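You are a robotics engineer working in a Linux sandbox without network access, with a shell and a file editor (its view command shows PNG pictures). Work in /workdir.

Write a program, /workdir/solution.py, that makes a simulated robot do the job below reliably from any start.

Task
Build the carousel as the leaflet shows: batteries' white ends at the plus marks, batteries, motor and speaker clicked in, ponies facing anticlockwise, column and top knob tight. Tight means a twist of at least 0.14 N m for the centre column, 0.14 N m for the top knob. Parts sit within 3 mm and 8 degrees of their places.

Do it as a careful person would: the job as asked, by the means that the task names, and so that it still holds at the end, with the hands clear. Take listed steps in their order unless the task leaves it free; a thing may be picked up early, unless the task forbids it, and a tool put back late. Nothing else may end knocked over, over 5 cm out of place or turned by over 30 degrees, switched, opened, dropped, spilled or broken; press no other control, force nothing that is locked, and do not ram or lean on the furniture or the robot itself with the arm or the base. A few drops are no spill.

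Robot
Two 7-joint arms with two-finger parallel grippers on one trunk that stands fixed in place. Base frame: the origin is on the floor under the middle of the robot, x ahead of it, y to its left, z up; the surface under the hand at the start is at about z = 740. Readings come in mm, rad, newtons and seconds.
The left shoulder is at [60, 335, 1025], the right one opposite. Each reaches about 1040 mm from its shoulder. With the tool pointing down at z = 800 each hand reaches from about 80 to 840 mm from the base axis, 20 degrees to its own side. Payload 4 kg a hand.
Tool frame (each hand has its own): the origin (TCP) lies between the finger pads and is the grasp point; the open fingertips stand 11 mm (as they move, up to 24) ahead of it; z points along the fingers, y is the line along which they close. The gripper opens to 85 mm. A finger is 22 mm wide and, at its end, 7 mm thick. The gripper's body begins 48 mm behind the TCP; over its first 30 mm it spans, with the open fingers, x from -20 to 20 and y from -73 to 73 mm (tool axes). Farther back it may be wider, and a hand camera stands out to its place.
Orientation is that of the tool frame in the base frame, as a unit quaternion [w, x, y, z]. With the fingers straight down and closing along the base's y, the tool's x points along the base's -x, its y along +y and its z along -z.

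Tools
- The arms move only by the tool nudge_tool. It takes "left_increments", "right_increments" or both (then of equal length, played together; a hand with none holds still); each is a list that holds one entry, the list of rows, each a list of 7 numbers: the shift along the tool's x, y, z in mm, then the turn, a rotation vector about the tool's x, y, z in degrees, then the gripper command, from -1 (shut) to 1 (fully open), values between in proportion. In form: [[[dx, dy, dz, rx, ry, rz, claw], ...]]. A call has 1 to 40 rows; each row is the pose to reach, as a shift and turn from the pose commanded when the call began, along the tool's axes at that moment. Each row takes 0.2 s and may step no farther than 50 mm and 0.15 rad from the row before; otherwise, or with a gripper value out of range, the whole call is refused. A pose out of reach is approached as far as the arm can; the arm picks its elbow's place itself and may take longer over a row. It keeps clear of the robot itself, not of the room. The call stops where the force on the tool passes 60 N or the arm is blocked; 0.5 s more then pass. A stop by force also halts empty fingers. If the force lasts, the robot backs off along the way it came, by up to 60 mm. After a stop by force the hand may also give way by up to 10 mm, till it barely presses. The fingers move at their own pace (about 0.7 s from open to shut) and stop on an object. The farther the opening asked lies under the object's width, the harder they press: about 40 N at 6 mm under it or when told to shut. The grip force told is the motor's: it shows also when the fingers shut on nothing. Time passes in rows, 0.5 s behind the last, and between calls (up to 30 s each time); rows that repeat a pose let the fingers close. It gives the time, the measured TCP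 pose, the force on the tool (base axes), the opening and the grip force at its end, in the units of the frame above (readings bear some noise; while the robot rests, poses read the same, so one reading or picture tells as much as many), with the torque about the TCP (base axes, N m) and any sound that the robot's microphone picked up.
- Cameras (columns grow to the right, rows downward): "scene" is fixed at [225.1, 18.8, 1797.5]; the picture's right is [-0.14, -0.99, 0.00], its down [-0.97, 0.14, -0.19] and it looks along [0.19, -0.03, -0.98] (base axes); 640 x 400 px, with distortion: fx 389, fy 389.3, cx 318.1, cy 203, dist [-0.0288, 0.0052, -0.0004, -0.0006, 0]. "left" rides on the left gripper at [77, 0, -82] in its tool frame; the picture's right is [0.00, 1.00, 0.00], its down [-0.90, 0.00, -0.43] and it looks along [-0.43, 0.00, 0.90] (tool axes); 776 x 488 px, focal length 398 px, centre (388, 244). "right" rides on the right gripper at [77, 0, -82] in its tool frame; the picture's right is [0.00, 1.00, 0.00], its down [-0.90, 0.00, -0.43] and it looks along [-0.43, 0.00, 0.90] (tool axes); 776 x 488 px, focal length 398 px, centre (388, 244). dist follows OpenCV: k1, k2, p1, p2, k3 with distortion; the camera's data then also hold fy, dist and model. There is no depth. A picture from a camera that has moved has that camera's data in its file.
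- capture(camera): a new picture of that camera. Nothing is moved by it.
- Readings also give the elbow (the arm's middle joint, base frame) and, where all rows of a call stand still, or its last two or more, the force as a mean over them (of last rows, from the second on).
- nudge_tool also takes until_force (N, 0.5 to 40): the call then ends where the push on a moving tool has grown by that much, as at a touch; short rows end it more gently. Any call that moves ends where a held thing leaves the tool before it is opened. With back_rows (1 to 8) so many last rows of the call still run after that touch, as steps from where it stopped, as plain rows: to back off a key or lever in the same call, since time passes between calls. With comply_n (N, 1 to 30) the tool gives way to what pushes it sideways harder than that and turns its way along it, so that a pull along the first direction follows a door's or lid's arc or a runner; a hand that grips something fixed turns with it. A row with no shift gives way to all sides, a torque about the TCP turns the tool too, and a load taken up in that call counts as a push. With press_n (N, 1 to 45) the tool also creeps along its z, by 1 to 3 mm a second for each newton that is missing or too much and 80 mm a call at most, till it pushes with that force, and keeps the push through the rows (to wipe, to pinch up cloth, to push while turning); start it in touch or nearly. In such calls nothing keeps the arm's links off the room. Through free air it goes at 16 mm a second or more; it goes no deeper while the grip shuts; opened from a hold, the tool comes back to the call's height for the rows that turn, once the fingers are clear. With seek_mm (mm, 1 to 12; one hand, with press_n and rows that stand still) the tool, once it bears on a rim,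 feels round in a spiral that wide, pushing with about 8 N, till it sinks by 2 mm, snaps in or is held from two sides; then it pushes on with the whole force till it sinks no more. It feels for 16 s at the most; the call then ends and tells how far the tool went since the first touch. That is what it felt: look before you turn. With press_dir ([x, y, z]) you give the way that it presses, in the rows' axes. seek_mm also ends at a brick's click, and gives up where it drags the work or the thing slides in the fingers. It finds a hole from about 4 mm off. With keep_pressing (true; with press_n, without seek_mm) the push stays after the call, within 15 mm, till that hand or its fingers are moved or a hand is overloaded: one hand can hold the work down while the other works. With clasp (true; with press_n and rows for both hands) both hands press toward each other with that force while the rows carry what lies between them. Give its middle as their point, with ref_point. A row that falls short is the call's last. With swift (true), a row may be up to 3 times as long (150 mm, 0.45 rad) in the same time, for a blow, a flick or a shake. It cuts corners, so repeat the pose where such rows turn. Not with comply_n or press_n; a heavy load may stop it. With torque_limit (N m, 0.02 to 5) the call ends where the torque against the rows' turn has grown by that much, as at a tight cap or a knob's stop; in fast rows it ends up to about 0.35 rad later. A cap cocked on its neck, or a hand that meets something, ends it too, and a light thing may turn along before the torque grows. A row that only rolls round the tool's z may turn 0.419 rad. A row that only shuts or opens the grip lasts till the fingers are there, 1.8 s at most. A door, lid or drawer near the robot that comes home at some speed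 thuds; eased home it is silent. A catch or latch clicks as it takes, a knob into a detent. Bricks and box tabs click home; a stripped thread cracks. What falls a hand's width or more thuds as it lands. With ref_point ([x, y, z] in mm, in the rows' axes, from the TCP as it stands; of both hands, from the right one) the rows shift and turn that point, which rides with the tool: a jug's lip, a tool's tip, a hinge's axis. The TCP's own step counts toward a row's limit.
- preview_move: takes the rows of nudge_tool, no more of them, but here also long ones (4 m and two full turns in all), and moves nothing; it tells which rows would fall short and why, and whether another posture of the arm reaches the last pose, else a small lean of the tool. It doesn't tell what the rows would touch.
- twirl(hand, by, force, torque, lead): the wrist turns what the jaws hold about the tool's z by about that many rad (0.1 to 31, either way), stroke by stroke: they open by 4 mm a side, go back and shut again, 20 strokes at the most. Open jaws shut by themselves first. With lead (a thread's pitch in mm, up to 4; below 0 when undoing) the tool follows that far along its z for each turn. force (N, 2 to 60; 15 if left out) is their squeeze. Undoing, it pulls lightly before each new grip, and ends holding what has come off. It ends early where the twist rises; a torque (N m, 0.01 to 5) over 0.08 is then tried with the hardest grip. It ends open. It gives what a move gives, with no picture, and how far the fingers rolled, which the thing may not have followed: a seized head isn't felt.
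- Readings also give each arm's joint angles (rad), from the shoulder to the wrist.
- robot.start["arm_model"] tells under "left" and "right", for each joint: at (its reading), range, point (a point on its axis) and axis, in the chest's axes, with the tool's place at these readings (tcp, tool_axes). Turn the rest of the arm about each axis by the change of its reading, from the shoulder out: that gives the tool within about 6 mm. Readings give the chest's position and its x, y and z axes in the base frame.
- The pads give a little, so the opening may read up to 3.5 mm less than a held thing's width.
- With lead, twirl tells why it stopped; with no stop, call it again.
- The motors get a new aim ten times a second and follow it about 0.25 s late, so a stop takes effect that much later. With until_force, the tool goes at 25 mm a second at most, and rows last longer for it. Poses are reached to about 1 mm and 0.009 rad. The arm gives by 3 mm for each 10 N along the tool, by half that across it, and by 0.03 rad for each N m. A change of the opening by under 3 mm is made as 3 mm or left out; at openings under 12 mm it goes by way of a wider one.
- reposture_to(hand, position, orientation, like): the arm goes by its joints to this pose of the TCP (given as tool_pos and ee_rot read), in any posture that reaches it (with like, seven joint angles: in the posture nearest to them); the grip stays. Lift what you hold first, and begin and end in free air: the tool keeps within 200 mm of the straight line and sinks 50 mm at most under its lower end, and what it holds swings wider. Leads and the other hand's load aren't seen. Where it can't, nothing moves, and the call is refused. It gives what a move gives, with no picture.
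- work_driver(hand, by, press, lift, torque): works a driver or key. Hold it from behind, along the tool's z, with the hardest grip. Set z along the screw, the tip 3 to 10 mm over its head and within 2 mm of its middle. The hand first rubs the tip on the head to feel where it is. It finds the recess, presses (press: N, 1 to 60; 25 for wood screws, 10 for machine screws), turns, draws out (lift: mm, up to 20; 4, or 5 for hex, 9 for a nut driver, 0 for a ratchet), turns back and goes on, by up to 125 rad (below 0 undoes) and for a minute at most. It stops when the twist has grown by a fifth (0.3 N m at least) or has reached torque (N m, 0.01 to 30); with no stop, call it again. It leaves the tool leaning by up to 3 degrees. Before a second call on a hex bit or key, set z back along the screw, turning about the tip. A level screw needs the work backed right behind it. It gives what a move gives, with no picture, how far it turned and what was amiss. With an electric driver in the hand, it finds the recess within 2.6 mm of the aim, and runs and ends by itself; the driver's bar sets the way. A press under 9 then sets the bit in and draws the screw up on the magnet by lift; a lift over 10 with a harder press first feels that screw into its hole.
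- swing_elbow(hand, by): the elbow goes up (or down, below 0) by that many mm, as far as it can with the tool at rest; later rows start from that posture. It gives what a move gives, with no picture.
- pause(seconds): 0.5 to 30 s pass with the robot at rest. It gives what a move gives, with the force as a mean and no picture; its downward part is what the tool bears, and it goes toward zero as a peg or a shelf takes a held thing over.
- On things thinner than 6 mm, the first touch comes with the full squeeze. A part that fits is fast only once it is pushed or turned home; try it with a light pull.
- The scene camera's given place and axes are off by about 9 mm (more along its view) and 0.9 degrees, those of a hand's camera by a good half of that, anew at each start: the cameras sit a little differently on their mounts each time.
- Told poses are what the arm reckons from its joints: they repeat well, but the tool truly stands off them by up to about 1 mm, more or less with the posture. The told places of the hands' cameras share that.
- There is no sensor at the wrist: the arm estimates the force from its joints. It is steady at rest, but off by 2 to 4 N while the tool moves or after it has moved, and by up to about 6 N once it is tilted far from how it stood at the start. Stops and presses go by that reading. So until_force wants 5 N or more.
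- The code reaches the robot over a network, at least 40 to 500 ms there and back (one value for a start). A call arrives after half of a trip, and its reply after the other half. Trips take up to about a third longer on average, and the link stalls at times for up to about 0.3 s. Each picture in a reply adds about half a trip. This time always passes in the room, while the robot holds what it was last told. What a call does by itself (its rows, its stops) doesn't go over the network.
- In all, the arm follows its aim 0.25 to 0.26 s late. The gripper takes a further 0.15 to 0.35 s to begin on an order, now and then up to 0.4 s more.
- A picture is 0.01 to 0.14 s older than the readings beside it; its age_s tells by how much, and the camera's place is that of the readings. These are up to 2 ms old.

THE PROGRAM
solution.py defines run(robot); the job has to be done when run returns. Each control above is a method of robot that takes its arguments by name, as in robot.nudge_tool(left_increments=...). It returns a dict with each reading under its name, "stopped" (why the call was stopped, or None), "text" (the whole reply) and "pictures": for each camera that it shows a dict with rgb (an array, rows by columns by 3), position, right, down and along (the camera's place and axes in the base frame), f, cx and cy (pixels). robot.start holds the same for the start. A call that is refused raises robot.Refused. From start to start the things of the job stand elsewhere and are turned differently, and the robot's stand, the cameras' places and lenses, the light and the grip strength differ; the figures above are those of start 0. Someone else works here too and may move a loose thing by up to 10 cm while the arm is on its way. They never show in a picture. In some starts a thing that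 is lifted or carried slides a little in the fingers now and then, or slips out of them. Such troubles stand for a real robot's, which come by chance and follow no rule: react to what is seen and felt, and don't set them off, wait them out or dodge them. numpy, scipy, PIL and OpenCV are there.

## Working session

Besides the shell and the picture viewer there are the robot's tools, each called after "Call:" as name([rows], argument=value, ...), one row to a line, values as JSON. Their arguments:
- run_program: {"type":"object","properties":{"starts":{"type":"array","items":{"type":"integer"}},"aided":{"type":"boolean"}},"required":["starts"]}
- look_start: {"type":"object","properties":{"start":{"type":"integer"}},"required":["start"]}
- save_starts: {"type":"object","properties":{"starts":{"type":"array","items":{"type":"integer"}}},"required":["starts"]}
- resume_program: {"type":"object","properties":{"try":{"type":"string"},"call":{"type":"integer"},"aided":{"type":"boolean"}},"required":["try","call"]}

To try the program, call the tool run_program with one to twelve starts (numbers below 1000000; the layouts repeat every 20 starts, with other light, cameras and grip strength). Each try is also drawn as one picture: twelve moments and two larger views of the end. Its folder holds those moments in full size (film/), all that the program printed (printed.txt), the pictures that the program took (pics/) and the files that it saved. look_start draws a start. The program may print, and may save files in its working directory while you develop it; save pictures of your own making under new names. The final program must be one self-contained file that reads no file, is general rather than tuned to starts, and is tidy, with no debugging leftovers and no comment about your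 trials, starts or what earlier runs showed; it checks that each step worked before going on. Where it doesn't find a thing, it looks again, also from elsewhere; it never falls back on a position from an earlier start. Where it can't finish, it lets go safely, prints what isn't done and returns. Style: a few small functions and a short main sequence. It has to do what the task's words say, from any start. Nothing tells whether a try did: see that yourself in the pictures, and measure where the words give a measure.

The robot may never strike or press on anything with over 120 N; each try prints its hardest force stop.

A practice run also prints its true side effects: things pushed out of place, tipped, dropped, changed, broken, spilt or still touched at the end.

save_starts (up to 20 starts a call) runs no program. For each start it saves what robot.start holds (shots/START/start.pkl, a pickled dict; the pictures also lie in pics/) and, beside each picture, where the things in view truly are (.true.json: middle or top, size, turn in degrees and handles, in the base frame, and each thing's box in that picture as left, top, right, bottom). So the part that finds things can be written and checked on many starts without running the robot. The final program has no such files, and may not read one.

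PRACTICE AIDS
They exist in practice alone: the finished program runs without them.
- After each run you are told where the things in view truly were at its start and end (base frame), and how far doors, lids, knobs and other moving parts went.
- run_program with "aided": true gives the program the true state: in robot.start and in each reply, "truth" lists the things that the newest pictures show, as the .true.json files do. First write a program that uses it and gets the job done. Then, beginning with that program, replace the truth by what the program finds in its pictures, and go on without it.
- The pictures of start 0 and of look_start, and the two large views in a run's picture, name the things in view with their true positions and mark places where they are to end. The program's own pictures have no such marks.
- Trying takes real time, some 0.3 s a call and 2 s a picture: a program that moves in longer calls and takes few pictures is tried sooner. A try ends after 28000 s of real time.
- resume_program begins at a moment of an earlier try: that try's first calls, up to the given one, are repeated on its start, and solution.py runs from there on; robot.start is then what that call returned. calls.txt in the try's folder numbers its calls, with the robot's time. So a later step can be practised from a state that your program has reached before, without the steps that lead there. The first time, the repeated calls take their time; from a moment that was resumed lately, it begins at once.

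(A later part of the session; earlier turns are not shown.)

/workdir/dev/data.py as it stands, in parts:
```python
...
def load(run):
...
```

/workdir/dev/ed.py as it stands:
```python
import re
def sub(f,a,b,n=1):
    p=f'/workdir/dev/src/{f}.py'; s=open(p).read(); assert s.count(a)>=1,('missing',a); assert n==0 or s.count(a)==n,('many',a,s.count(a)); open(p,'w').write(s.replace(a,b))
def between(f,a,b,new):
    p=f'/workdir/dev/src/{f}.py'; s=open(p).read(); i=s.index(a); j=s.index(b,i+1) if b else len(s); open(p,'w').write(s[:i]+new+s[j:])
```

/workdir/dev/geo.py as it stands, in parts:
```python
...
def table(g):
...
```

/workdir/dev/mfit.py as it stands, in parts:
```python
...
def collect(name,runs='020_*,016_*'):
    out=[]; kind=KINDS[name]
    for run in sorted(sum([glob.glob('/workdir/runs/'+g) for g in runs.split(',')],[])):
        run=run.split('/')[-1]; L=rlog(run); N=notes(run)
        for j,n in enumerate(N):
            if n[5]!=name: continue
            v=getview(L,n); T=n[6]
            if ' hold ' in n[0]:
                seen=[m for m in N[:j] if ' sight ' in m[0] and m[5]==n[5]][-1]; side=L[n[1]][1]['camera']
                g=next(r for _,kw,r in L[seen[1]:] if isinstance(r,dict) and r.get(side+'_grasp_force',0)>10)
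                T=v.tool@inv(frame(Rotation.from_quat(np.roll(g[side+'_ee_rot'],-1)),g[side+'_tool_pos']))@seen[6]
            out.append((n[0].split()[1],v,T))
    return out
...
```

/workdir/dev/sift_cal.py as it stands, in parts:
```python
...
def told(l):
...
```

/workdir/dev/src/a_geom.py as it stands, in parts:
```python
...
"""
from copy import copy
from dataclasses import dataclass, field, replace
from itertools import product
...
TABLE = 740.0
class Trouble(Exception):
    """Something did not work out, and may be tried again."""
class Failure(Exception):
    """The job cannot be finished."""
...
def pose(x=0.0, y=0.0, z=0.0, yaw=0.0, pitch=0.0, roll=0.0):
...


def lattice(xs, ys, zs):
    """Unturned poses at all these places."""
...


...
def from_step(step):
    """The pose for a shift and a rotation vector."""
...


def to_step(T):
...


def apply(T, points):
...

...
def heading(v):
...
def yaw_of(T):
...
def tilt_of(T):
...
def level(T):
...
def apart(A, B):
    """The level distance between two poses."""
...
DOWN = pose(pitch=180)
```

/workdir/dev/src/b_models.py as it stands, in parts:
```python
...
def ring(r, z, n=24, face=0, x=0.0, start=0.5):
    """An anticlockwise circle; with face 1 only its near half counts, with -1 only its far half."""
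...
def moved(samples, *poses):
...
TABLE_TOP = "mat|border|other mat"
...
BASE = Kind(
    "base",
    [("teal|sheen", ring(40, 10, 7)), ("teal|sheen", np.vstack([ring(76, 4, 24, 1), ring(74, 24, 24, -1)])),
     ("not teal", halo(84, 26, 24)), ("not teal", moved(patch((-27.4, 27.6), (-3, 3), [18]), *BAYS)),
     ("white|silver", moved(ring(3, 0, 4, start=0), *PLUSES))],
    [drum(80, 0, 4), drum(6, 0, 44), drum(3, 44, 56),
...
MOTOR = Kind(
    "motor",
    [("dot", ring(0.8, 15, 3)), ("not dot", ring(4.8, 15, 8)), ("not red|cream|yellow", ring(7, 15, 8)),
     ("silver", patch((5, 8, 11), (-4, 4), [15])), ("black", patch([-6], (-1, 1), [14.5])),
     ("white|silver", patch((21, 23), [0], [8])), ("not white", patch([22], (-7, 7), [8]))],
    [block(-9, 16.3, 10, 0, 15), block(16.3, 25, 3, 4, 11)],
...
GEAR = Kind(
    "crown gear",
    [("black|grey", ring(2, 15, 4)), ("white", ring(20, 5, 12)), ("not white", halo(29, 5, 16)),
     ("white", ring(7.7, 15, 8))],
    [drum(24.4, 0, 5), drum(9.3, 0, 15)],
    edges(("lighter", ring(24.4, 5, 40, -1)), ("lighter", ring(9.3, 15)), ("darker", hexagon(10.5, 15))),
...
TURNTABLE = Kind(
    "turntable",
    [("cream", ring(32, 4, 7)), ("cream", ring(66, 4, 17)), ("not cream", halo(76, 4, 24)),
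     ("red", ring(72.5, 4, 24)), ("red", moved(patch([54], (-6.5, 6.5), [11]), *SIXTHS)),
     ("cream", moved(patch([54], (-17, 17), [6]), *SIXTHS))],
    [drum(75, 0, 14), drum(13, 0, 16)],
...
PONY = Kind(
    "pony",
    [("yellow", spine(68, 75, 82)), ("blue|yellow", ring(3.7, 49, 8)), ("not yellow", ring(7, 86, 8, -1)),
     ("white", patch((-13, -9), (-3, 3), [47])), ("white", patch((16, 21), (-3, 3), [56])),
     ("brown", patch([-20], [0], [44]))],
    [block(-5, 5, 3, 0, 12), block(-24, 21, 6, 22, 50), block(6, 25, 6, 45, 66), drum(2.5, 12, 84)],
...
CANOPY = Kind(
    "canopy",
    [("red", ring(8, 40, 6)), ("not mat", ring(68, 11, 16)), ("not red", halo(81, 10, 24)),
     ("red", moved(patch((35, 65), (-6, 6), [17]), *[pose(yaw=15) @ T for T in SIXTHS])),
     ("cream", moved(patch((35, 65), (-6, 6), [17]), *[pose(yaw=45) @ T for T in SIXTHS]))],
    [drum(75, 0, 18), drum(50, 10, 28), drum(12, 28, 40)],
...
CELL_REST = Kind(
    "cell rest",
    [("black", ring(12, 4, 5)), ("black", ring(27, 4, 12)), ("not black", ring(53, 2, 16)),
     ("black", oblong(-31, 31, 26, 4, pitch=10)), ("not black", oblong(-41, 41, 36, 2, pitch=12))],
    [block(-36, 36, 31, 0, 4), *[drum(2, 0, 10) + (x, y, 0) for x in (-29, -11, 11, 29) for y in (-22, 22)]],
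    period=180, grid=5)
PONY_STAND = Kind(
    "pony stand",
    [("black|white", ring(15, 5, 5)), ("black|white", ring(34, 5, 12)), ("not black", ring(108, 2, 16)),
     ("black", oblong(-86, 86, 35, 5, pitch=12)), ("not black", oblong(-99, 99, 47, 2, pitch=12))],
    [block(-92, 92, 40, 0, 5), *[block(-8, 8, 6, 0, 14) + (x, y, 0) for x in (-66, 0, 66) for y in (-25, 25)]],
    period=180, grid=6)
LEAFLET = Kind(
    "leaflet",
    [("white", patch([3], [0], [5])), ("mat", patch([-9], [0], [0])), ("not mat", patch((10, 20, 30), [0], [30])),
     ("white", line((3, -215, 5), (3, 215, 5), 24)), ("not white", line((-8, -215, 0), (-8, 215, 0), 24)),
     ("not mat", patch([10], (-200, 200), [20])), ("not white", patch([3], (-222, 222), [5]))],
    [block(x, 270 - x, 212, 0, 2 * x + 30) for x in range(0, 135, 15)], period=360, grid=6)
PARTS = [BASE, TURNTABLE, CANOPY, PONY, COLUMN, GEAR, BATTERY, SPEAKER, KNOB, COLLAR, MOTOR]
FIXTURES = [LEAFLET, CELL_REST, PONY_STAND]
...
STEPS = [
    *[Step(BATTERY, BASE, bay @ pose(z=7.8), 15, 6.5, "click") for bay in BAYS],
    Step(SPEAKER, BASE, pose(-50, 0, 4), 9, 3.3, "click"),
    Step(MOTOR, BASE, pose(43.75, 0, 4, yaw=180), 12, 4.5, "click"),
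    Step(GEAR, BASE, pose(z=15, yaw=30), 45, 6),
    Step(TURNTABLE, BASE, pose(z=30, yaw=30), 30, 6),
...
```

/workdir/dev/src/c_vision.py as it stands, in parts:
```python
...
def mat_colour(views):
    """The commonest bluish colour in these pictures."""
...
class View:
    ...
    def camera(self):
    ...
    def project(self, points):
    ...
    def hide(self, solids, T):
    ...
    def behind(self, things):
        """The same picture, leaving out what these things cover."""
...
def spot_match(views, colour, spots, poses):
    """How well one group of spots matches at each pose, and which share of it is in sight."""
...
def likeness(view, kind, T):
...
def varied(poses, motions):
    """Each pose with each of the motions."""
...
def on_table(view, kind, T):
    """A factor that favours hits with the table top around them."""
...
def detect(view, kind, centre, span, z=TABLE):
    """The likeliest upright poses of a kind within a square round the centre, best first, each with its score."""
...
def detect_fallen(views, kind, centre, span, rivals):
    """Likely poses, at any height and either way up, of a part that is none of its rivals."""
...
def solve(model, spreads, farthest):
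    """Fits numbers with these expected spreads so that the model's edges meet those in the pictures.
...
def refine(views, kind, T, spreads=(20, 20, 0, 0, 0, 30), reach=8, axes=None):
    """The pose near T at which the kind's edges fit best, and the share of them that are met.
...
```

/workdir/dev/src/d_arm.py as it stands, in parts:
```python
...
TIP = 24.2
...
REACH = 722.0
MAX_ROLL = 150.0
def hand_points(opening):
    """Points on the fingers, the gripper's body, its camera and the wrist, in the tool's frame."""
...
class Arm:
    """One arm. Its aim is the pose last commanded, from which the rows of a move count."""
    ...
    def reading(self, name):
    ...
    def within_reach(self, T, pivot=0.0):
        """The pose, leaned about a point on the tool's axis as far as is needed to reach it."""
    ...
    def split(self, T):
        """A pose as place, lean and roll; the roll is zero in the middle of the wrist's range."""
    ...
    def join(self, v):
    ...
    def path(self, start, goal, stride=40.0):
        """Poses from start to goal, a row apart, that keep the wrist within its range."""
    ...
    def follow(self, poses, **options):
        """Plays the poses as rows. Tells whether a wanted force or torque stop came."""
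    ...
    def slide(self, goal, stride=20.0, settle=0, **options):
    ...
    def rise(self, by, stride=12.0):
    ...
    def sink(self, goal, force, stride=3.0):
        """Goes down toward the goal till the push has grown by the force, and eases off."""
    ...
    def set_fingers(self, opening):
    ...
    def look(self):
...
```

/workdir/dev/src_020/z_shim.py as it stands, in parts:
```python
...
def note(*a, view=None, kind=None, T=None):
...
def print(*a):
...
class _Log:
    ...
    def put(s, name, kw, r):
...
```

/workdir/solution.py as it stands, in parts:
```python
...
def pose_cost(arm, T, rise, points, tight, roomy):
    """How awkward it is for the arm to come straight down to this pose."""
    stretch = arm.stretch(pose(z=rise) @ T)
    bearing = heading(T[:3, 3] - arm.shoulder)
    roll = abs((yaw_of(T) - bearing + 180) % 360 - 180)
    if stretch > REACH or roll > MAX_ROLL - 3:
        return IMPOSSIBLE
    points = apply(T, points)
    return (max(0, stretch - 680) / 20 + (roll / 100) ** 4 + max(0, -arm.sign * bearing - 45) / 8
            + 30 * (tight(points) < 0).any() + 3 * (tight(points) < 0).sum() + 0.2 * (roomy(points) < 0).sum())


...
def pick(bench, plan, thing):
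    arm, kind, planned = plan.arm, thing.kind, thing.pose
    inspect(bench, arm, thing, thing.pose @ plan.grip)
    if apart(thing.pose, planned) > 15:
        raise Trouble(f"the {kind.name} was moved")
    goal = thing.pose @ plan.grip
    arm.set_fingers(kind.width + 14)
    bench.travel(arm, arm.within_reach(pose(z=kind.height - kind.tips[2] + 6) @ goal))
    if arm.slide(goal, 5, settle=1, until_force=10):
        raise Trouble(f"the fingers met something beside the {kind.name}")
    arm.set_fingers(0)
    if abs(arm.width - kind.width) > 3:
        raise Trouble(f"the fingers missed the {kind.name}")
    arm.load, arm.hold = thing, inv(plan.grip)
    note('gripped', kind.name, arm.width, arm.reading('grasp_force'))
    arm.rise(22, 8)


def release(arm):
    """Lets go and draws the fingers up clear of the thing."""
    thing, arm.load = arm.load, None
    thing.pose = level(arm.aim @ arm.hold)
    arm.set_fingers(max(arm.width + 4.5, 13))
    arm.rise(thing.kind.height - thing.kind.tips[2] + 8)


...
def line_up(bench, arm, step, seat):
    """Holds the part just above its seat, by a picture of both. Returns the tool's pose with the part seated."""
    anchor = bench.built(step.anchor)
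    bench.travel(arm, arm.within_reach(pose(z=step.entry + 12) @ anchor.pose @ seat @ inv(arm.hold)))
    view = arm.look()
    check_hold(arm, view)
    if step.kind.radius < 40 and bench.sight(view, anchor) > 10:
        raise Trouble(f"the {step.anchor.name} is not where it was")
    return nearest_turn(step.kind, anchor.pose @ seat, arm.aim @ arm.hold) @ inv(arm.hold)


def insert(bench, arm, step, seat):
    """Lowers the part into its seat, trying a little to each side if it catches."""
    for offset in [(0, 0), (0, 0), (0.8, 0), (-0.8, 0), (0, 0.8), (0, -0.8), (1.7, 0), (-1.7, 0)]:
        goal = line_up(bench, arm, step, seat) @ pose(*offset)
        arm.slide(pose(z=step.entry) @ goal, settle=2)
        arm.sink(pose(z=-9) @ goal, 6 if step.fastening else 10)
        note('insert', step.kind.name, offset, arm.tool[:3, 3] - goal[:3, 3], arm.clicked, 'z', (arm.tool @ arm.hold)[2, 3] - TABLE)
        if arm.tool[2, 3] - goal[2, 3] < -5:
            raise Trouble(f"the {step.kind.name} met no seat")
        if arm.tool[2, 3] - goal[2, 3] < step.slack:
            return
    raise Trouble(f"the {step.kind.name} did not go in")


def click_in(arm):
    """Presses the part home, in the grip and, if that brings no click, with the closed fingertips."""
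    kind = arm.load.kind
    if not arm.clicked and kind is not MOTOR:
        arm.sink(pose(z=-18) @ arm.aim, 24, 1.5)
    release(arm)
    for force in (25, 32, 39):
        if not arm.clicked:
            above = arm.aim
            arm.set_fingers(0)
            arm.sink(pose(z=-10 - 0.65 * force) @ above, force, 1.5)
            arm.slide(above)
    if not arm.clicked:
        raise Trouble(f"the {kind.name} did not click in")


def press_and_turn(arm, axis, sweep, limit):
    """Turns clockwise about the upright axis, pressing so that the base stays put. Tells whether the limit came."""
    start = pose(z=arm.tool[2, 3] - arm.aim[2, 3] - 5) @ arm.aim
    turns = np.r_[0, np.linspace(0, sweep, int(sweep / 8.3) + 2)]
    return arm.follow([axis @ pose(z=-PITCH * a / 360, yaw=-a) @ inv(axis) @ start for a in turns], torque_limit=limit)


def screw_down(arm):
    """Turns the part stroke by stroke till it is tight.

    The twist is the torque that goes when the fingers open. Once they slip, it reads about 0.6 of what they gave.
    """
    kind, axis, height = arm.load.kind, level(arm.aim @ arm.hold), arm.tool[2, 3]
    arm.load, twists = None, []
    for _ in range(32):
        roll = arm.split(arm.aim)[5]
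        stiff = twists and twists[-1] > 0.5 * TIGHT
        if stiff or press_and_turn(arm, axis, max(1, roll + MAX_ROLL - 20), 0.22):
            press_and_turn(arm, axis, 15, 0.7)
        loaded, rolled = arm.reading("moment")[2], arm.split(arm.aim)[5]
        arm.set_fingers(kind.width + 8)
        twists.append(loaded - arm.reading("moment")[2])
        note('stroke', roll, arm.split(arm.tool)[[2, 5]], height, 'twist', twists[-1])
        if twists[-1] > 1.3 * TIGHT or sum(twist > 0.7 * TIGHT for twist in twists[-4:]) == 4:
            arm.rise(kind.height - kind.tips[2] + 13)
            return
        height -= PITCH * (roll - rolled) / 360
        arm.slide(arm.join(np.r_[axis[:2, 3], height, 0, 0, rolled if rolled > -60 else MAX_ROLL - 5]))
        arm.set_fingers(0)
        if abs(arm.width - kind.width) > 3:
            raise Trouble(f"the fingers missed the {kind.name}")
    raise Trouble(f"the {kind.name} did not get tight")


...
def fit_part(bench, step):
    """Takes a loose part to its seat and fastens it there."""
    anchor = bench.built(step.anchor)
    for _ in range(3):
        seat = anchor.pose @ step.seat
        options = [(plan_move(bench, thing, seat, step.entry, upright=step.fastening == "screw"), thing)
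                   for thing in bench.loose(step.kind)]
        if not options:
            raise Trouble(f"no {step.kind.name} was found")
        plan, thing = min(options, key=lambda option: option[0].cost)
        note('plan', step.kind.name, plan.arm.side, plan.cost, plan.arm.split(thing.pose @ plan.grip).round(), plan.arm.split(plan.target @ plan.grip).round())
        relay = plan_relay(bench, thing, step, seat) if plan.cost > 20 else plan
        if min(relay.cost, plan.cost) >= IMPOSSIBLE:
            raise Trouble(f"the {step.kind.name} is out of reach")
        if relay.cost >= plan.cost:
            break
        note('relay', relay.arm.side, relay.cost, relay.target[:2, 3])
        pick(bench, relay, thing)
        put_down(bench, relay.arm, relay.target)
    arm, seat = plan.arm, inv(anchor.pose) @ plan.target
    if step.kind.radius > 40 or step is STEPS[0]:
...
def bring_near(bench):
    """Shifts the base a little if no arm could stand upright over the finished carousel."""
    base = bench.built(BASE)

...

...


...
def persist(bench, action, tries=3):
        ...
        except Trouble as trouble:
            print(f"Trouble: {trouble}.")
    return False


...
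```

```bash
cd /workdir/dev; cat > src/e_bench.py <<'EOF'
# ---------------------------------------------------------------- the bench

MAP_CORNER, MAP_CELL, MAP_SHAPE = np.array([0.0, -1000.0]), 2.0, (1000, 700)
SURVEY = [(400, 400, 0), (560, 420, 25), (640, 170, 25), (480, 140, 20), (400, 130, 0)]
WIDER_SURVEY = [(380, 560, 0), (520, 600, 20), (720, 400, 25), (560, 280, 10), (560, 0, 10), (330, 270, 0)]


@dataclass(eq=False)
class Thing:
    """A thing on the table, with the number of looks that have missed it and the grips that have failed on it."""
    kind: Kind
    pose: np.ndarray
    built: bool = False
    misses: int = 0
    tried: list = field(default_factory=list)


class Bench:
    """The two arms and what is known to be on the table."""

    def __init__(self, robot):
        self.arms = [Arm(robot, "left"), Arm(robot, "right")]
        self.things, self.views = [], []

    def loose(self, kind):
        return [thing for thing in self.things if thing.kind is kind and not thing.built]

    def built(self, kind):
        for thing in self.things:
            if thing.kind is kind and thing.built:
                return thing
        raise Trouble(f"the {kind.name} was not found")

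    def lacking(self, kind):
        return kind.count - sum(thing.kind is kind and (thing.built or not thing.misses) for thing in self.things)

    def rivals(self, thing):
        return [other.pose for other in self.things if other.kind is thing.kind and other is not thing and not other.misses]

    def above(self, thing):
        """The parts that are built on top of this one."""
        return [other for other in self.things if thing.built and other.built and other.pose[2, 3] > thing.pose[2, 3]]

    def update(self, thing, T):
        """Notes a measured pose and tells how far it is from the one before. What is already built moves as one."""
        before, T = thing.pose, nearest_turn(thing.kind, T, thing.pose)
        for other in self.things:
            if other is thing or (other.built and thing.built):
                other.pose, other.misses = T @ inv(before) @ other.pose, 0
        return norm(to_step(inv(before) @ T) * (1, 1, 1, 1, 1, 0.5))

    def build(self, thing, T):
        """Notes a part as built. With the last of a kind, what was mistaken for that kind is forgotten."""
        thing.pose, thing.built = T, True
        if sum(other.kind is thing.kind and other.built for other in self.things) == thing.kind.count:
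            self.things = [other for other in self.things if other not in self.loose(thing.kind)]

    def relief(self, margin, without=None):
        """A function that tells how high points are above the things below them, each grown by the margin."""
        heights = np.full(MAP_SHAPE, TABLE, np.float32)
        solids = [apply(thing.pose, s) for thing in self.things if thing is not without for s in thing.kind.solids]
        for solid in sorted(solids, key=lambda s: s[:, 2].max()):
            grown = (solid[:, None, :2] + ring(margin, 0, 8)[:, :2]).reshape(-1, 2)
            hull = cv2.convexHull(((grown - MAP_CORNER) / MAP_CELL).round().astype(np.int32))
            cv2.fillConvexPoly(heights, hull, float(solid[:, 2].max()))

        def gaps(points):
            cells = np.clip(((points[:, :2] - MAP_CORNER) / MAP_CELL).round(), 0, np.flip(MAP_SHAPE) - 1).astype(int)
            return points[:, 2] - heights[cells[:, 1], cells[:, 0]]

        return gaps

    def ground(self, T):
        """The height of the table, or of the plate that lies on it, at this place."""
        for plate in self.loose(CELL_REST) + self.loose(PONY_STAND):
            corner = plate.kind.solids[0].max(axis=0)
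            if (abs((inv(plate.pose) @ T)[:2, 3]) < corner[:2]).all():
                return TABLE + corner[2]
        return TABLE


def nearest_turn(kind, T, like):
    """Of the poses that look the same as T, the one that is turned most like another."""
    turn = yaw_of(inv(T) @ like)
    return T @ pose(yaw=kind.period * round(turn / kind.period) if kind.period else turn)


# ---------------------------------------------------------------- getting about

def cross(bench, arm, goal, opening=None):
    """Takes the hand over everything in its way to the goal."""
    points = np.vstack([hand_points(arm.width), hand_points(opening or arm.width)])
    if arm.load:
        points = np.vstack([points, apply(arm.hold, np.vstack(arm.load.kind.solids))])
    gaps = bench.relief(14, arm.load)
    height = max(T[2, 3] + 15 - gaps(apply(T, points)).min() for T in [arm.aim] + arm.path(arm.aim, goal, 10))
    over = [arm.within_reach(pose(z=max(0, height - T[2, 3])) @ T) for T in (arm.aim, goal)]
    if norm(over[0] - arm.aim) > 0.5:
        arm.slide(over[0], 30)
    arm.opening = arm.opening if opening is None else opening
    arm.follow(arm.path(arm.aim, over[1]) + [over[1]] + arm.path(over[1], goal, 30) + [goal])


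def park(bench, arm):
    rest = arm.join(np.array([370, 560 * arm.sign, TABLE + 290, 0, 0, 0]))
    if norm(arm.aim - rest) > 20:
        cross(bench, arm, rest)


def travel(bench, arm, goal, opening=None):
    """Takes the hand to the goal, with the other arm out of the way."""
    for other in bench.arms:
        if other is not arm:
            park(bench, other)
    cross(bench, arm, goal, opening)


def view_from(bench, arm, tool, pivot=0.0):
    """A picture from this pose of the tool, which is raised over what is there and leaned into reach."""
    tool = pose(z=max(0, 20 - bench.relief(10)(apply(tool, hand_points(80))).min())) @ tool
    travel(bench, arm, arm.within_reach(tool, pivot), 80)
    return arm.look()


def views_around(bench, arm, place, heights, offset):
    """Pictures of a place from four sides."""
    return [view_from(bench, arm, arm.join(np.r_[place[:2, 3], TABLE + height, 0, 0, roll]) @ pose(offset), height)
            for roll, height in zip((-135, -45, 45, 135), heights * 2)]


# ---------------------------------------------------------------- finding things

def search(views, kind, z, least):
    """Hits for a kind in these pictures, each with a score from all pictures that show its place."""
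    for view in views:
        for score, T in detect(view, kind, view.camera[:2, 3], 420, z):
            if score > 0.9 * least:
                others = [likeness(v, kind, T) for v in views if v.clear[v.cells(v.project(T[:3, 3]))]]
                yield (0.6 * score + 0.4 * np.mean(others + [score])) * on_table(view, kind, T), T


def take_stock(bench, kinds, least):
    """Looks in the survey's pictures for the things of these kinds whose places are not known."""
    def worth(kind, score, T):
        near = [thing.kind for thing in bench.things if apart(T, thing.pose) < max(kind.radius, thing.kind.radius)]
        if kind is not BASE:
            score -= max(0, apart(T, bench.built(BASE).pose) - 450) / 600
        return 0 if kind in near else score / 2 if kind in PARTS and set(near) & set(PARTS) else score

    for kind in [kind for kind in kinds if bench.lacking(kind) > 0]:
        hits = list(search(bench.views, kind, TABLE + 5 * (kind is PONY), least))
        while hits and bench.lacking(kind) > 0:
            score, T = hits.pop(np.argmax([worth(kind, *hit) for hit in hits]))
            if worth(kind, score, T) > least:
                note('found', kind.name, worth(kind, score, T), T[:2, 3])
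                bench.things.append(Thing(kind, T, built=kind is BASE))


def find_carousel(bench):
    """Finds what is already built again, by the part of it that was missed."""
    for thing in bench.things:
        if thing.built and thing.misses:
            hits = search(bench.views, thing.kind, thing.pose[2, 3], 0.4)
            bench.update(thing, max(hits, key=lambda hit: hit[0], default=(0, thing.pose))[1])


def look_around(bench, stations):
    for arm in bench.arms:
        places = [np.array([x, y * arm.sign, TABLE + 285, 0, 0, 0]) for x, y, _ in stations]
        views = [view_from(bench, arm, arm.join(v) @ pose(pitch=lean)) for v, (_, _, lean) in zip(places, stations)]
        arm.mat = mat_colour(views) if arm.mat is None else arm.mat
        bench.views += views


def survey(bench):
    """Looks the table over. If something is lacking, it looks from more places and takes fainter hits."""
    bench.views = []
    for stations, thresholds in ((SURVEY, [0.5]), (WIDER_SURVEY, [0.5, 0.22])):
        look_around(bench, stations)
        find_carousel(bench)
        for least in thresholds:
            take_stock(bench, [BASE], least)
            if bench.things:
                take_stock(bench, [TURNTABLE, CANOPY, LEAFLET], least)
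                for arm in [arm for arm in reversed(bench.arms) if not arm.calibrated]:
                    calibrate(bench, arm)
                take_stock(bench, PARTS + FIXTURES, least)
        note('missing', [k.name for k in PARTS + FIXTURES if bench.lacking(k) > 0])
        if all(bench.lacking(kind) <= 0 for kind in PARTS + FIXTURES):
            return


def calibrate(bench, arm):
    """Works out how the hand's camera truly sits, from pictures of one large part from four sides."""
    large = [thing for thing in bench.things if thing.kind in (TURNTABLE, CANOPY, BASE)]
    target = min(large, key=lambda thing: (thing.misses, norm(thing.pose[:3, 3] - arm.shoulder)))
    target.misses += 1
    views = views_around(bench, arm, target.pose, (160, 190), -20)
    hits = [detect(view, target.kind, target.pose[:2, 3], 60) for view in views]
    if not all(hits):
        raise Trouble(f"the {target.kind.name} is not where it was")
    seen = [hit[0][1] for hit in hits]
    start = pose(*np.mean(seen, axis=0)[:3, 3], yaw_of(seen[-1]))
    shift = np.mean([(start - T)[:3, 3] @ view.told[:3, :3] for T, view in zip(seen, views)], axis=0)

    def model(numbers):
        arm.mount = pose(*shift) @ from_step(numbers[:6])
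        target.pose = start @ pose(*numbers[6:8], yaw=numbers[8])
        return [(view, moved(target.kind.edges, target.pose)) for view in views]

    _, share = solve(model, (5, 5, 5, 1, 1, 1, 20, 20, 20), 24)
    note('calib', arm.side, target.kind.name, to_step(arm.mount), share)
    if share < 0.75:
        arm.mount = np.eye(4)
        raise Trouble("the camera could not be calibrated")
    arm.calibrated, target.misses = True, 0


def guesses(bench, view, thing):
    """Rough poses for a thing, from its known place outward."""
    if thing.built:
        yield thing.pose
    z = thing.pose[2, 3] if thing.built else bench.ground(thing.pose)
    for span in (12, 130):
        for score, T in detect(view, thing.kind, thing.pose[:2, 3], span, z):
            if score > 0.25 and all(apart(T, rival) > 12 for rival in bench.rivals(thing)):
                yield T


def sight(bench, view, thing):
    """Measures an upright thing in a close picture. Tells how far it is from where it was thought to be."""
    kind, view = thing.kind, view.behind(bench.above(thing))
    for guess in guesses(bench, view, thing):
        turns = (0, 20, 40) if kind is GEAR else (0,)
        T, share = max((refine([view], kind, guess @ pose(yaw=a)) for a in turns), key=lambda fit: fit[1])
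        note('sight', kind.name, likeness(view, kind, T), share, to_step(inv(thing.pose) @ nearest_turn(kind, T, thing.pose)), view=view, kind=kind, T=T)
        if share > 0.45 and (kind.radius > 40 or share + likeness(view, kind, T) > 0.9):
            return bench.update(thing, T)
    return np.inf


def sight_all_round(bench, arm, thing):
    """Measures a loose part from four sides, however it lies. Tells how far it is from where it was thought to be."""
    kind, views = thing.kind, views_around(bench, arm, thing.pose @ pose(z=thing.kind.height / 2), (150, 150), 10)
    rough = [thing.pose, *detect_fallen(views, kind, thing.pose[:2, 3], 150, bench.rivals(thing))]
    rough = varied(np.array(rough), [pose(yaw=a) for a in ((0, 20, 40) if kind is GEAR else (0,))])
    T, share = max((refine(views, kind, T, (5, 5, 3, 4, 4, 10)) for T in rough), key=lambda fit: fit[1])
    [note('round', kind.name, share, T[:3, 3], tilt_of(T), view=v, kind=kind, T=T) for v in views]
    return bench.update(thing, T if tilt_of(T) > 3 else level(T)) if share > 0.38 else np.inf


SIDESTEPS = [(0, 0, 0), (45, 25, -10), (-35, -30, -25), (0, 0, -10)]


def view_of(bench, arm, thing, tool, sidestep):
    """A picture of a thing from above, with the hand turned as in this pose."""
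    height = max(85, 1.8 * thing.kind.radius, thing.kind.height + 55)
    over = pose(*apply(thing.pose, (0, 0, height)) - tool[:3, 3]) @ tool
    return view_from(bench, arm, over @ pose(*sidestep), height / 2)


def inspect(bench, arm, thing, tool):
    """Measures where a thing is, if need be from several places. Tells whether that is about where it was."""
    for sidestep in [] if thing.tried and not thing.built or tilt_of(thing.pose) > 3 else SIDESTEPS:
        change = sight(bench, view_of(bench, arm, thing, tool, sidestep), thing)
        if change < np.inf:
            return change < 15
    change = np.inf if thing.built else sight_all_round(bench, arm, thing)
    if change == np.inf:
        thing.misses += 1
        raise Trouble(f"the {thing.kind.name} is not where it was")
    return change < 15


EOF
cat > src/f_job.py <<'EOF'
# ---------------------------------------------------------------- choosing a grip

LEANS = (0, 4, -4, 8, -8, 14, -14, 20, -20)
FALLEN = 25.0
IMPOSSIBLE = 1000.0


@dataclass
class Plan:
    """A move of a thing: the arm, its tool's pose in the thing's frame, and the thing's pose at the end."""
    cost: float
    thing: Thing = None
    arm: Arm = None
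    grip: np.ndarray = None
    target: np.ndarray = None
    final: bool = True


def cheapest(plans):
    return min(plans, key=lambda plan: plan.cost, default=Plan(np.inf))


def grips_on(thing, leans):
    """Ways to grip a thing: the turn about its axis, the tool's pose before that turn, and a cost."""
    kind = thing.kind
    if tilt_of(thing.pose) < FALLEN:
        skews = range(-kind.leeway, kind.leeway + 1, 15)
        ways = [(turn + skew, lean, 0, (skew / 17) ** 2) for lean, turn, skew in product(leans, kind.grips, skews)]
    else:
        depth = min(kind.width / 2 + 1.5, 9.3)
        ways = [(heading(side * thing.pose[2]), side * lean, side * max(0, 11 * np.cos(np.radians(lean)) - depth), 0)
                for side, lean in product((1, -1), range(20, 61, 5))]
    for turn, lean, aside, cost in ways:
        yield turn, pose(aside, 0, 9 * abs(np.sin(np.radians(lean))), pitch=180 + lean) @ pose(z=-TIP), cost


def pose_cost(arm, T, rise, points, tight, roomy):
    """How awkward it is for the arm to come straight down to this pose."""
    stretch, lean = arm.stretch(pose(z=rise) @ T), tilt_of(T @ DOWN)
    bearing, roll = heading(T[:3, 3] - arm.shoulder), abs(arm.split(T)[5])
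    if not 300 < stretch < REACH or roll > MAX_ROLL - 3 or lean > 58:
        return IMPOSSIBLE
    points = apply(T, points)
    return (max(0, stretch - 680) / 20 + (roll / 100) ** 4 + max(0, -arm.sign * bearing - 45) / 8 + lean / 4
            + 30 * (tight(points) < 0).any() + 3 * (tight(points) < 0).sum() + 0.2 * (roomy(points) < 0).sum())


def plan_move(bench, thing, target, entry, period, leans=LEANS):
    """The best way for one arm to take the thing to the target, or to the target turned by a multiple of the period."""
    kind, plans = thing.kind, []
    reliefs, tips = (bench.relief(0.5, thing), bench.relief(10, thing)), pose(*kind.tips)
    wide, narrow = hand_points(kind.width + 14), hand_points(kind.width + 4.5)
    ends, putting = [target @ pose(yaw=spin) for spin in range(0, 360, period or 15)], {}

    def putting_cost(arm, T):
        key = arm, tuple(T.round(3).flat)
        if key not in putting:
            putting[key] = pose_cost(arm, T, entry, narrow, *reliefs)
        return putting[key]

    for arm, (turn, unturned, cost) in product(bench.arms, grips_on(thing, leans)):
        grip = tips @ pose(yaw=turn) @ unturned
        cost += pose_cost(arm, thing.pose @ grip, 25, wide, *reliefs)
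        cost += 3 * sum(plan.arm is arm and np.allclose(plan.grip, grip) for plan in thing.tried)
        if cost < IMPOSSIBLE:
            plans += [Plan(cost + putting_cost(arm, end @ grip), thing, arm, grip, end) for end in ends]
    return cheapest(plans)


def free_places(bench, thing, near):
    """A few places, well apart, where the bare mat has room for the thing."""
    places, gaps = lattice(range(340, 661, 20), range(-400, 401, 20), TABLE), bench.relief(8, thing)
    disc = np.vstack([ring(r, 0, 16) for r in np.linspace(5, thing.kind.radius + 15, 5)])
    bare = np.max([np.prod(spot_match([view], TABLE_TOP, disc, places), axis=0) for view in bench.views], axis=0)
    chosen = []
    for place in sorted(places[bare > 0.85], key=lambda place: apart(place, near)):
        if gaps(apply(place, disc[:, :3])).min() > -1 and all(apart(place, other) > 50 for other in chosen):
            chosen.append(place)
    return chosen[:8]


def plan_fitting(bench, thing, step):
    """The best first move toward the step's seat: straight there, or to a place on the mat where the grip is changed."""
    def onward(T):
        start, thing.pose = thing.pose, T
        plan = plan_move(bench, thing, seat, step.entry, step.kind.period, [0] if step.fastening == "screw" else LEANS)
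        thing.pose = start
        return plan

    seat = bench.built(step.anchor).pose @ step.seat
    plans = [onward(thing.pose)] if tilt_of(thing.pose) < FALLEN else []
    if cheapest(plans).cost > 22:
        for place, turn in product(free_places(bench, thing, pose(480)), range(0, step.kind.period or 1, 60)):
            stop = place @ pose(yaw=yaw_of(thing.pose) + turn)
            first = plan_move(bench, thing, stop, 15, step.kind.period)
            if first.cost + 10 < cheapest(plans).cost:
                plans.append(replace(first, cost=first.cost + 10 + onward(stop).cost, final=False))
    return cheapest(plans)


def plan_step(bench, step):
    """The best first move for the handiest of the parts that the step can use."""
    things, plans = bench.loose(step.kind), []
    if not things:
        raise Trouble(f"no {step.kind.name} was found")
    for thing in things:
        if (thing.misses, tilt_of(thing.pose) > FALLEN) == min((t.misses, tilt_of(t.pose) > FALLEN) for t in things):
            plans.append(plan_fitting(bench, thing, step))
    if cheapest(plans).cost >= IMPOSSIBLE:
        for thing in things:
            thing.misses += 1
        raise Trouble(f"the {step.kind.name} is out of reach")
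    return cheapest(plans)


# ---------------------------------------------------------------- handling

PITCH = 1.0
TIGHT = 0.14
NUDGES = [(0, 0), (0, 0), (0.8, 0), (-0.8, 0), (0, 0.8), (0, -0.8), (1.7, 0), (-1.7, 0), (0, 1.6), (0, -1.6),
          (2.6, 0), (-2.6, 0)]


def shut_on(arm, kind):
    arm.set_fingers(0)
    if abs(arm.width - kind.width) > 3:
        raise Trouble(f"the fingers missed the {kind.name}")


def pick(bench, plan):
    arm, thing, kind = plan.arm, plan.thing, plan.thing.kind
    goal = thing.pose @ plan.grip
    top = apply(thing.pose, np.vstack(kind.solids))[:, 2].max()
    clearance = top + 8 - apply(goal, hand_points(kind.width + 14))[:, 2].min()
    thing.tried.append(plan)
    arm.set_fingers(kind.width + 14)
    travel(bench, arm, arm.within_reach(pose(z=clearance) @ goal))
    if arm.slide(goal, 5, settle=1, until_force=10):
        raise Trouble(f"the fingers met something beside the {kind.name}")
    shut_on(arm, kind)
    arm.load, arm.hold, arm.clicked = thing, inv(plan.grip), False
    note('gripped', kind.name, arm.width, arm.reading('grasp_force'))
    arm.rise(22, 8)


def release(arm):
    """Lets go and draws the fingers up clear of the thing."""
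    thing, arm.load = arm.load, None
    thing.pose = level(arm.tool @ arm.hold)
    arm.set_fingers(max(arm.width + 4.5, 13))
    arm.rise(thing.kind.height - thing.kind.tips[2] + 8)


def check_hold(arm, view):
    """Measures how the part sits in the fingers: as it was gripped, or slid if that fits the picture better."""
    kind, held, pads = arm.load.kind, view.tool @ arm.hold, view.tool @ pose(z=TIP - 5)
    T, share = refine([view], kind, held, (3, 0.5, 0.15, 0.5, 1, 3), 8, pads)
    for reach in (8, 14, 24):
        slid, better = refine([view], kind, held, (3, 0.7, 2, 1.5, 5, 6), reach, pads)
        if better > share + 0.05:
            T, share = slid, better
    note('hold', kind.name, to_step(inv(pads) @ T @ inv(held) @ pads), share, view=view, kind=kind, T=T)
    if share > 0.35:
        arm.hold = inv(view.tool) @ T
    view.hide(kind.solids, view.tool @ arm.hold)


def put_down(bench, arm, place):
    thing = arm.load
    travel(bench, arm, arm.within_reach(pose(z=20) @ place @ inv(arm.hold)))
    check_hold(arm, arm.look())
    arm.slide(arm.within_reach(pose(z=8) @ place @ inv(arm.hold)), settle=2)
    arm.sink(pose(z=-15) @ arm.aim, 6)
    release(arm)
    thing.pose[2, 3] = place[2, 3]


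def line_up(bench, arm, step, seat):
    """Holds the part just above its seat, by a picture of both. Returns the tool's pose with the part seated."""
    anchor = bench.built(step.anchor)
    for height in (12, 20, 12):
        travel(bench, arm, arm.within_reach(pose(z=step.entry + height) @ anchor.pose @ seat @ inv(arm.hold)))
        view = arm.look()
        check_hold(arm, view)
        if step.kind.radius > 40 or sight(bench, view, anchor) < 10:
            return nearest_turn(step.kind, anchor.pose @ seat, arm.aim @ arm.hold) @ inv(arm.hold)
    anchor.misses += 1
    raise Trouble(f"the {step.anchor.name} is not where it was")


def insert(bench, arm, step, seat):
    """Lowers the part into its seat, trying a little to each side if it catches."""
    for nudge in NUDGES:
        goal = line_up(bench, arm, step, seat) @ pose(*nudge)
        arm.slide(pose(z=step.entry) @ goal, settle=2)
        arm.sink(pose(z=-9) @ goal, 6 if step.fastening else 10)
        note('insert', step.kind.name, nudge, arm.tool[:3, 3] - goal[:3, 3], arm.clicked, 'z', (arm.tool @ arm.hold)[2, 3] - TABLE)
        if -5 < arm.tool[2, 3] - goal[2, 3] < step.slack or arm.clicked:
            return
    raise Trouble(f"the {step.kind.name} did not go in")


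def click_in(arm):
    """Presses the part home: in the grip, rubbing it to and fro if it catches, and then with the closed fingertips."""
    kind, start = arm.load.kind, arm.aim
    for shift in (0, 2, -2):
        if not arm.clicked and kind is not MOTOR:
            arm.sink(pose(z=-18) @ start @ pose(shift), 24, 1.5)
    release(arm)
    for force in (25, 32, 39):
        if not arm.clicked:
            above = arm.aim
            arm.set_fingers(0)
            arm.sink(pose(z=-10 - 0.65 * force) @ above, force, 1.5)
            arm.slide(above)
    if not arm.clicked:
        raise Trouble(f"the {kind.name} did not click in")


def press_and_turn(arm, axis, sweep, limit):
    """Turns clockwise about the upright axis, pressing so that the base stays put. Tells whether the limit came."""
    start = pose(z=arm.tool[2, 3] - arm.aim[2, 3] - 5) @ arm.aim
    turns = np.r_[0, np.linspace(0, sweep, int(sweep / 8.3) + 2)]
    return arm.follow([axis @ pose(z=-PITCH * a / 360, yaw=-a) @ inv(axis) @ start for a in turns], torque_limit=limit)


def screw_down(arm):
    """Turns the part stroke by stroke till it is tight.

    The twist is the torque that goes when the fingers open. Once they slip, it reads about 0.6 of what they gave.
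    """
    thing, arm.load, twists = arm.load, None, []
    kind, axis, height = thing.kind, level(arm.aim @ arm.hold), arm.tool[2, 3]
    thing.pose = axis
    for _ in range(32):
        roll = arm.split(arm.aim)[5]
        stiff = twists and twists[-1] > 0.5 * TIGHT
        if stiff or press_and_turn(arm, axis, max(1, roll + MAX_ROLL - 20), 0.22):
            press_and_turn(arm, axis, 15, 0.7)
        loaded, rolled = arm.reading("moment")[2], arm.split(arm.aim)[5]
        arm.set_fingers(kind.width + 8)
        twists.append(loaded - arm.reading("moment")[2])
        note('stroke', roll, arm.split(arm.tool)[[2, 5]], height, 'twist', twists[-1])
        if twists[-1] > 1.3 * TIGHT or sum(twist > 0.7 * TIGHT for twist in twists[-4:]) == 4:
            arm.rise(kind.height - kind.tips[2] + 13)
            return
        height -= PITCH * (roll - rolled) / 360
        arm.slide(arm.join(np.r_[axis[:2, 3], height, 0, 0, rolled if rolled > -60 else MAX_ROLL - 5]))
        shut_on(arm, kind)
    raise Trouble(f"the {kind.name} did not get tight")


def fasten(arm, step):
    """Clicks or screws the part in, and lets it go. A part that may be on its thread is not picked up again."""
    if step.fastening == "click":
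        click_in(arm)
    elif step.fastening == "screw":
        try:
            screw_down(arm)
        except Trouble as trouble:
            raise Failure(trouble) from trouble
    else:
        release(arm)


def is_seated(bench, arm, step, seat, thing):
    """Tells whether a picture shows the part in its seat."""
    anchor = bench.built(step.anchor)
    for sidestep in SIDESTEPS:
        thing.pose = anchor.pose @ seat
        view = view_of(bench, arm, thing, arm.aim, sidestep)
        if thing.kind.radius < 40:
            sight(bench, view.behind([thing]), anchor)
        T, share = refine([view], thing.kind, anchor.pose @ seat, (20, 20, 0, 0, 0, 3))
        miss = to_step(inv(anchor.pose @ seat) @ T)
        note('confirm', miss, share, view=view, kind=thing.kind, T=T)
        if share > 0.4 and norm(miss[:2]) < 3 + thing.kind.radius // 40 * 3 and abs(miss[5]) < 8:
            return True
    return False


# ---------------------------------------------------------------- the job

TRIES = 7


def fetch(bench, step):
    """Picks up a part for the step in a grip that suits its seat. Returns the plan and the seat, told against the anchor."""
    anchor = bench.built(step.anchor)
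    if anchor.misses or all(thing.misses for thing in bench.loose(step.kind)):
        survey(bench)
    for _ in range(8):
        plan = plan_step(bench, step)
        note('plan', step.kind.name, plan.arm.side, plan.cost, plan.final, plan.arm.split(plan.thing.pose @ plan.grip).round(), plan.arm.split(plan.target @ plan.grip).round())
        seat = inv(anchor.pose) @ plan.target
        if plan.final and (step.kind.radius > 40 or step is STEPS[0] or plan.thing.tried):
            if not inspect(bench, plan.arm, anchor, plan.target @ plan.grip):
                continue
        if inspect(bench, plan.arm, plan.thing, plan.thing.pose @ plan.grip):
            pick(bench, plan)
            if plan.final:
                return plan, seat
            put_down(bench, plan.arm, plan.target)
    raise Trouble(f"the {step.kind.name} could not be gripped as it is needed")


def fit_part(bench, step):
    """Takes a loose part to its seat, fastens it there and checks it."""
    plan, seat = fetch(bench, step)
    insert(bench, plan.arm, step, seat)
    fasten(plan.arm, step)
    if not is_seated(bench, plan.arm, step, seat, plan.thing):
        if not step.fastening:
            raise Trouble(f"the {step.kind.name} is not in its place")
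        print(f"The {step.kind.name} was felt to be fast, but no picture confirms its place.")
    bench.build(plan.thing, bench.built(step.anchor).pose @ seat)


def bring_near(bench):
    """Shifts the base a little if no arm could stand upright over the finished carousel."""
    base = bench.built(BASE)

    def stretch(T):
        return min(arm.stretch(T @ pose(z=215) @ DOWN) for arm in bench.arms)

    if stretch(base.pose) > REACH:
        gaps = bench.relief(6, base)
        places = [pose(*shift) @ base.pose for r in (0, 20, 30, 40) for shift in ring(r, 0)[:, :2]]
        places = [T for T in places if gaps(apply(T, ring(BASE.radius, 0, 90)[:, :3])).min() > -1] or [base.pose]
        plan = plan_move(bench, base, min(places, key=stretch), 15, 360)
        note('near', stretch(base.pose), plan.cost)
        if plan.cost >= IMPOSSIBLE or not inspect(bench, plan.arm, base, base.pose @ plan.grip):
            raise Trouble("the base could not be brought nearer")
        pick(bench, plan)
        put_down(bench, plan.arm, plan.target)


def get_ready(bench):
    survey(bench)
    bring_near(bench)


def let_go(bench):
    """Sets whatever is held down on a free place of the mat, and opens the fingers."""
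    for arm in bench.arms:
        if arm.load:
            thing = arm.load
            reliefs = bench.relief(0.5, thing), bench.relief(10, thing)
            places = [thing.pose] * (thing.pose[2, 3] < TABLE + 2 and tilt_of(thing.pose) < 3)
            places += [T @ pose(yaw=turn) for T in free_places(bench, thing, arm.aim) for turn in range(0, 360, 45)]
            costs = [pose_cost(arm, T @ inv(arm.hold), 20, hand_points(arm.width + 14), *reliefs) for T in places]
            put_down(bench, arm, places[np.argmin(np.maximum(costs, 15))] if places else level(thing.pose))
        elif arm.opening == 0:
            arm.set_fingers(arm.width + 13)


def persist(bench, action, *arguments):
    """Runs the action; after any trouble it lets go and begins anew."""
    for _ in range(TRIES):
        try:
            let_go(bench)
            return action(bench, *arguments)
        except Trouble as trouble:
            print(f"Trouble: {trouble}.")
    raise Failure(f"{TRIES} tries did not work")


def run(robot):
    bench, to_do = Bench(robot), list(STEPS)
    try:
        persist(bench, get_ready)
        while to_do:
            persist(bench, fit_part, to_do[0])
            to_do.pop(0)
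        print("The carousel is built.")
    except Failure as failure:
        print(f"Giving up, as {failure}. Not done: {', '.join(step.kind.name for step in to_do)}.")
    for arm in bench.arms:
        with suppress(Failure):
            persist(bench, park, arm)
EOF
python - <<'EOF'
import sys; sys.path.insert(0,'.')
from ed import *
sub('a_geom','from copy import copy\n','from contextlib import suppress\nfrom copy import copy\n')
sub('f_job','places = [thing.pose] * (thing.pose[2, 3] < TABLE + 2 and tilt_of(thing.pose) < 3)','places = [thing.pose] if thing.pose[2, 3] < TABLE + 2 and tilt_of(thing.pose) < 3 else []')
EOF
cat t_fake.py
```

```text
# kinematic stand-in for the robot: checks planning and motion code on the true layouts
from rl import *
import json, sys, types, time
os.makedirs('/tmp/fake',exist_ok=True); os.chdir('/tmp/fake')
exec(open('/workdir/solution.py').read())
NAMES={'carousel base':(BASE,90),'crown gear':(GEAR,0),'turntable':(TURNTABLE,0),'pony':(PONY,0),'striped canopy':(CANOPY,30),'collar':(COLLAR,0),'battery':(BATTERY,90),'carousel motor':(MOTOR,-90),'speaker':(SPEAKER,0),'centre column':(COLUMN,0),'top knob':(KNOB,0)}
def layout(s):
    out=[]
    for f in glob.glob(f'/workdir/shots/{s}/pics/*.true.json'):
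        for t in json.load(open(f))['things']:
            if t['name'] in NAMES:
                k,o=NAMES[t['name']]; T=pose(*t['centre'][:2],t['foot_top_z'][0],t['yaw']+o)@pose(-6.45*(k is MOTOR))
                if not any(x.kind is k and apart(x.pose,T)<3 for x in out): out.append(Thing(k,T,k is BASE))
    return out
if __name__=='__main__':
  for s in range(20):
    r=types.SimpleNamespace(start=pickle.load(open(f'/workdir/shots/{s}/start.pkl','rb'))); b=Bench(r); b.things=layout(s); line_=[]
    for st in STEPS:
        seat=b.built(st.anchor).pose@st.seat
        op=[(plan_move(b,t,seat,st.entry,upright=st.fastening=='screw'),t) for t in b.loose(st.kind)]
        if not op: line_.append('-'); continue
        p,t=min(op,key=lambda o:o[0].cost); line_.append(f"{st.kind.name.split()[-1][:3]}:{p.arm.side[0]}{p.cost:.0f}"+(f"/{180-tilt_of(p.grip):.0f}" if tilt_of(p.grip)<179 else '')); t.pose=p.target; t.built=True
    print(s,[int(norm((a.shoulder-b.built(BASE).pose[:3,3])[:2])) for a in b.arms],[int(a.split(a.aim)[5]) for a in b.arms],[int(-a.sign*np.degrees(a.reading('joint angles')[6])) for a in b.arms],*line_)
```

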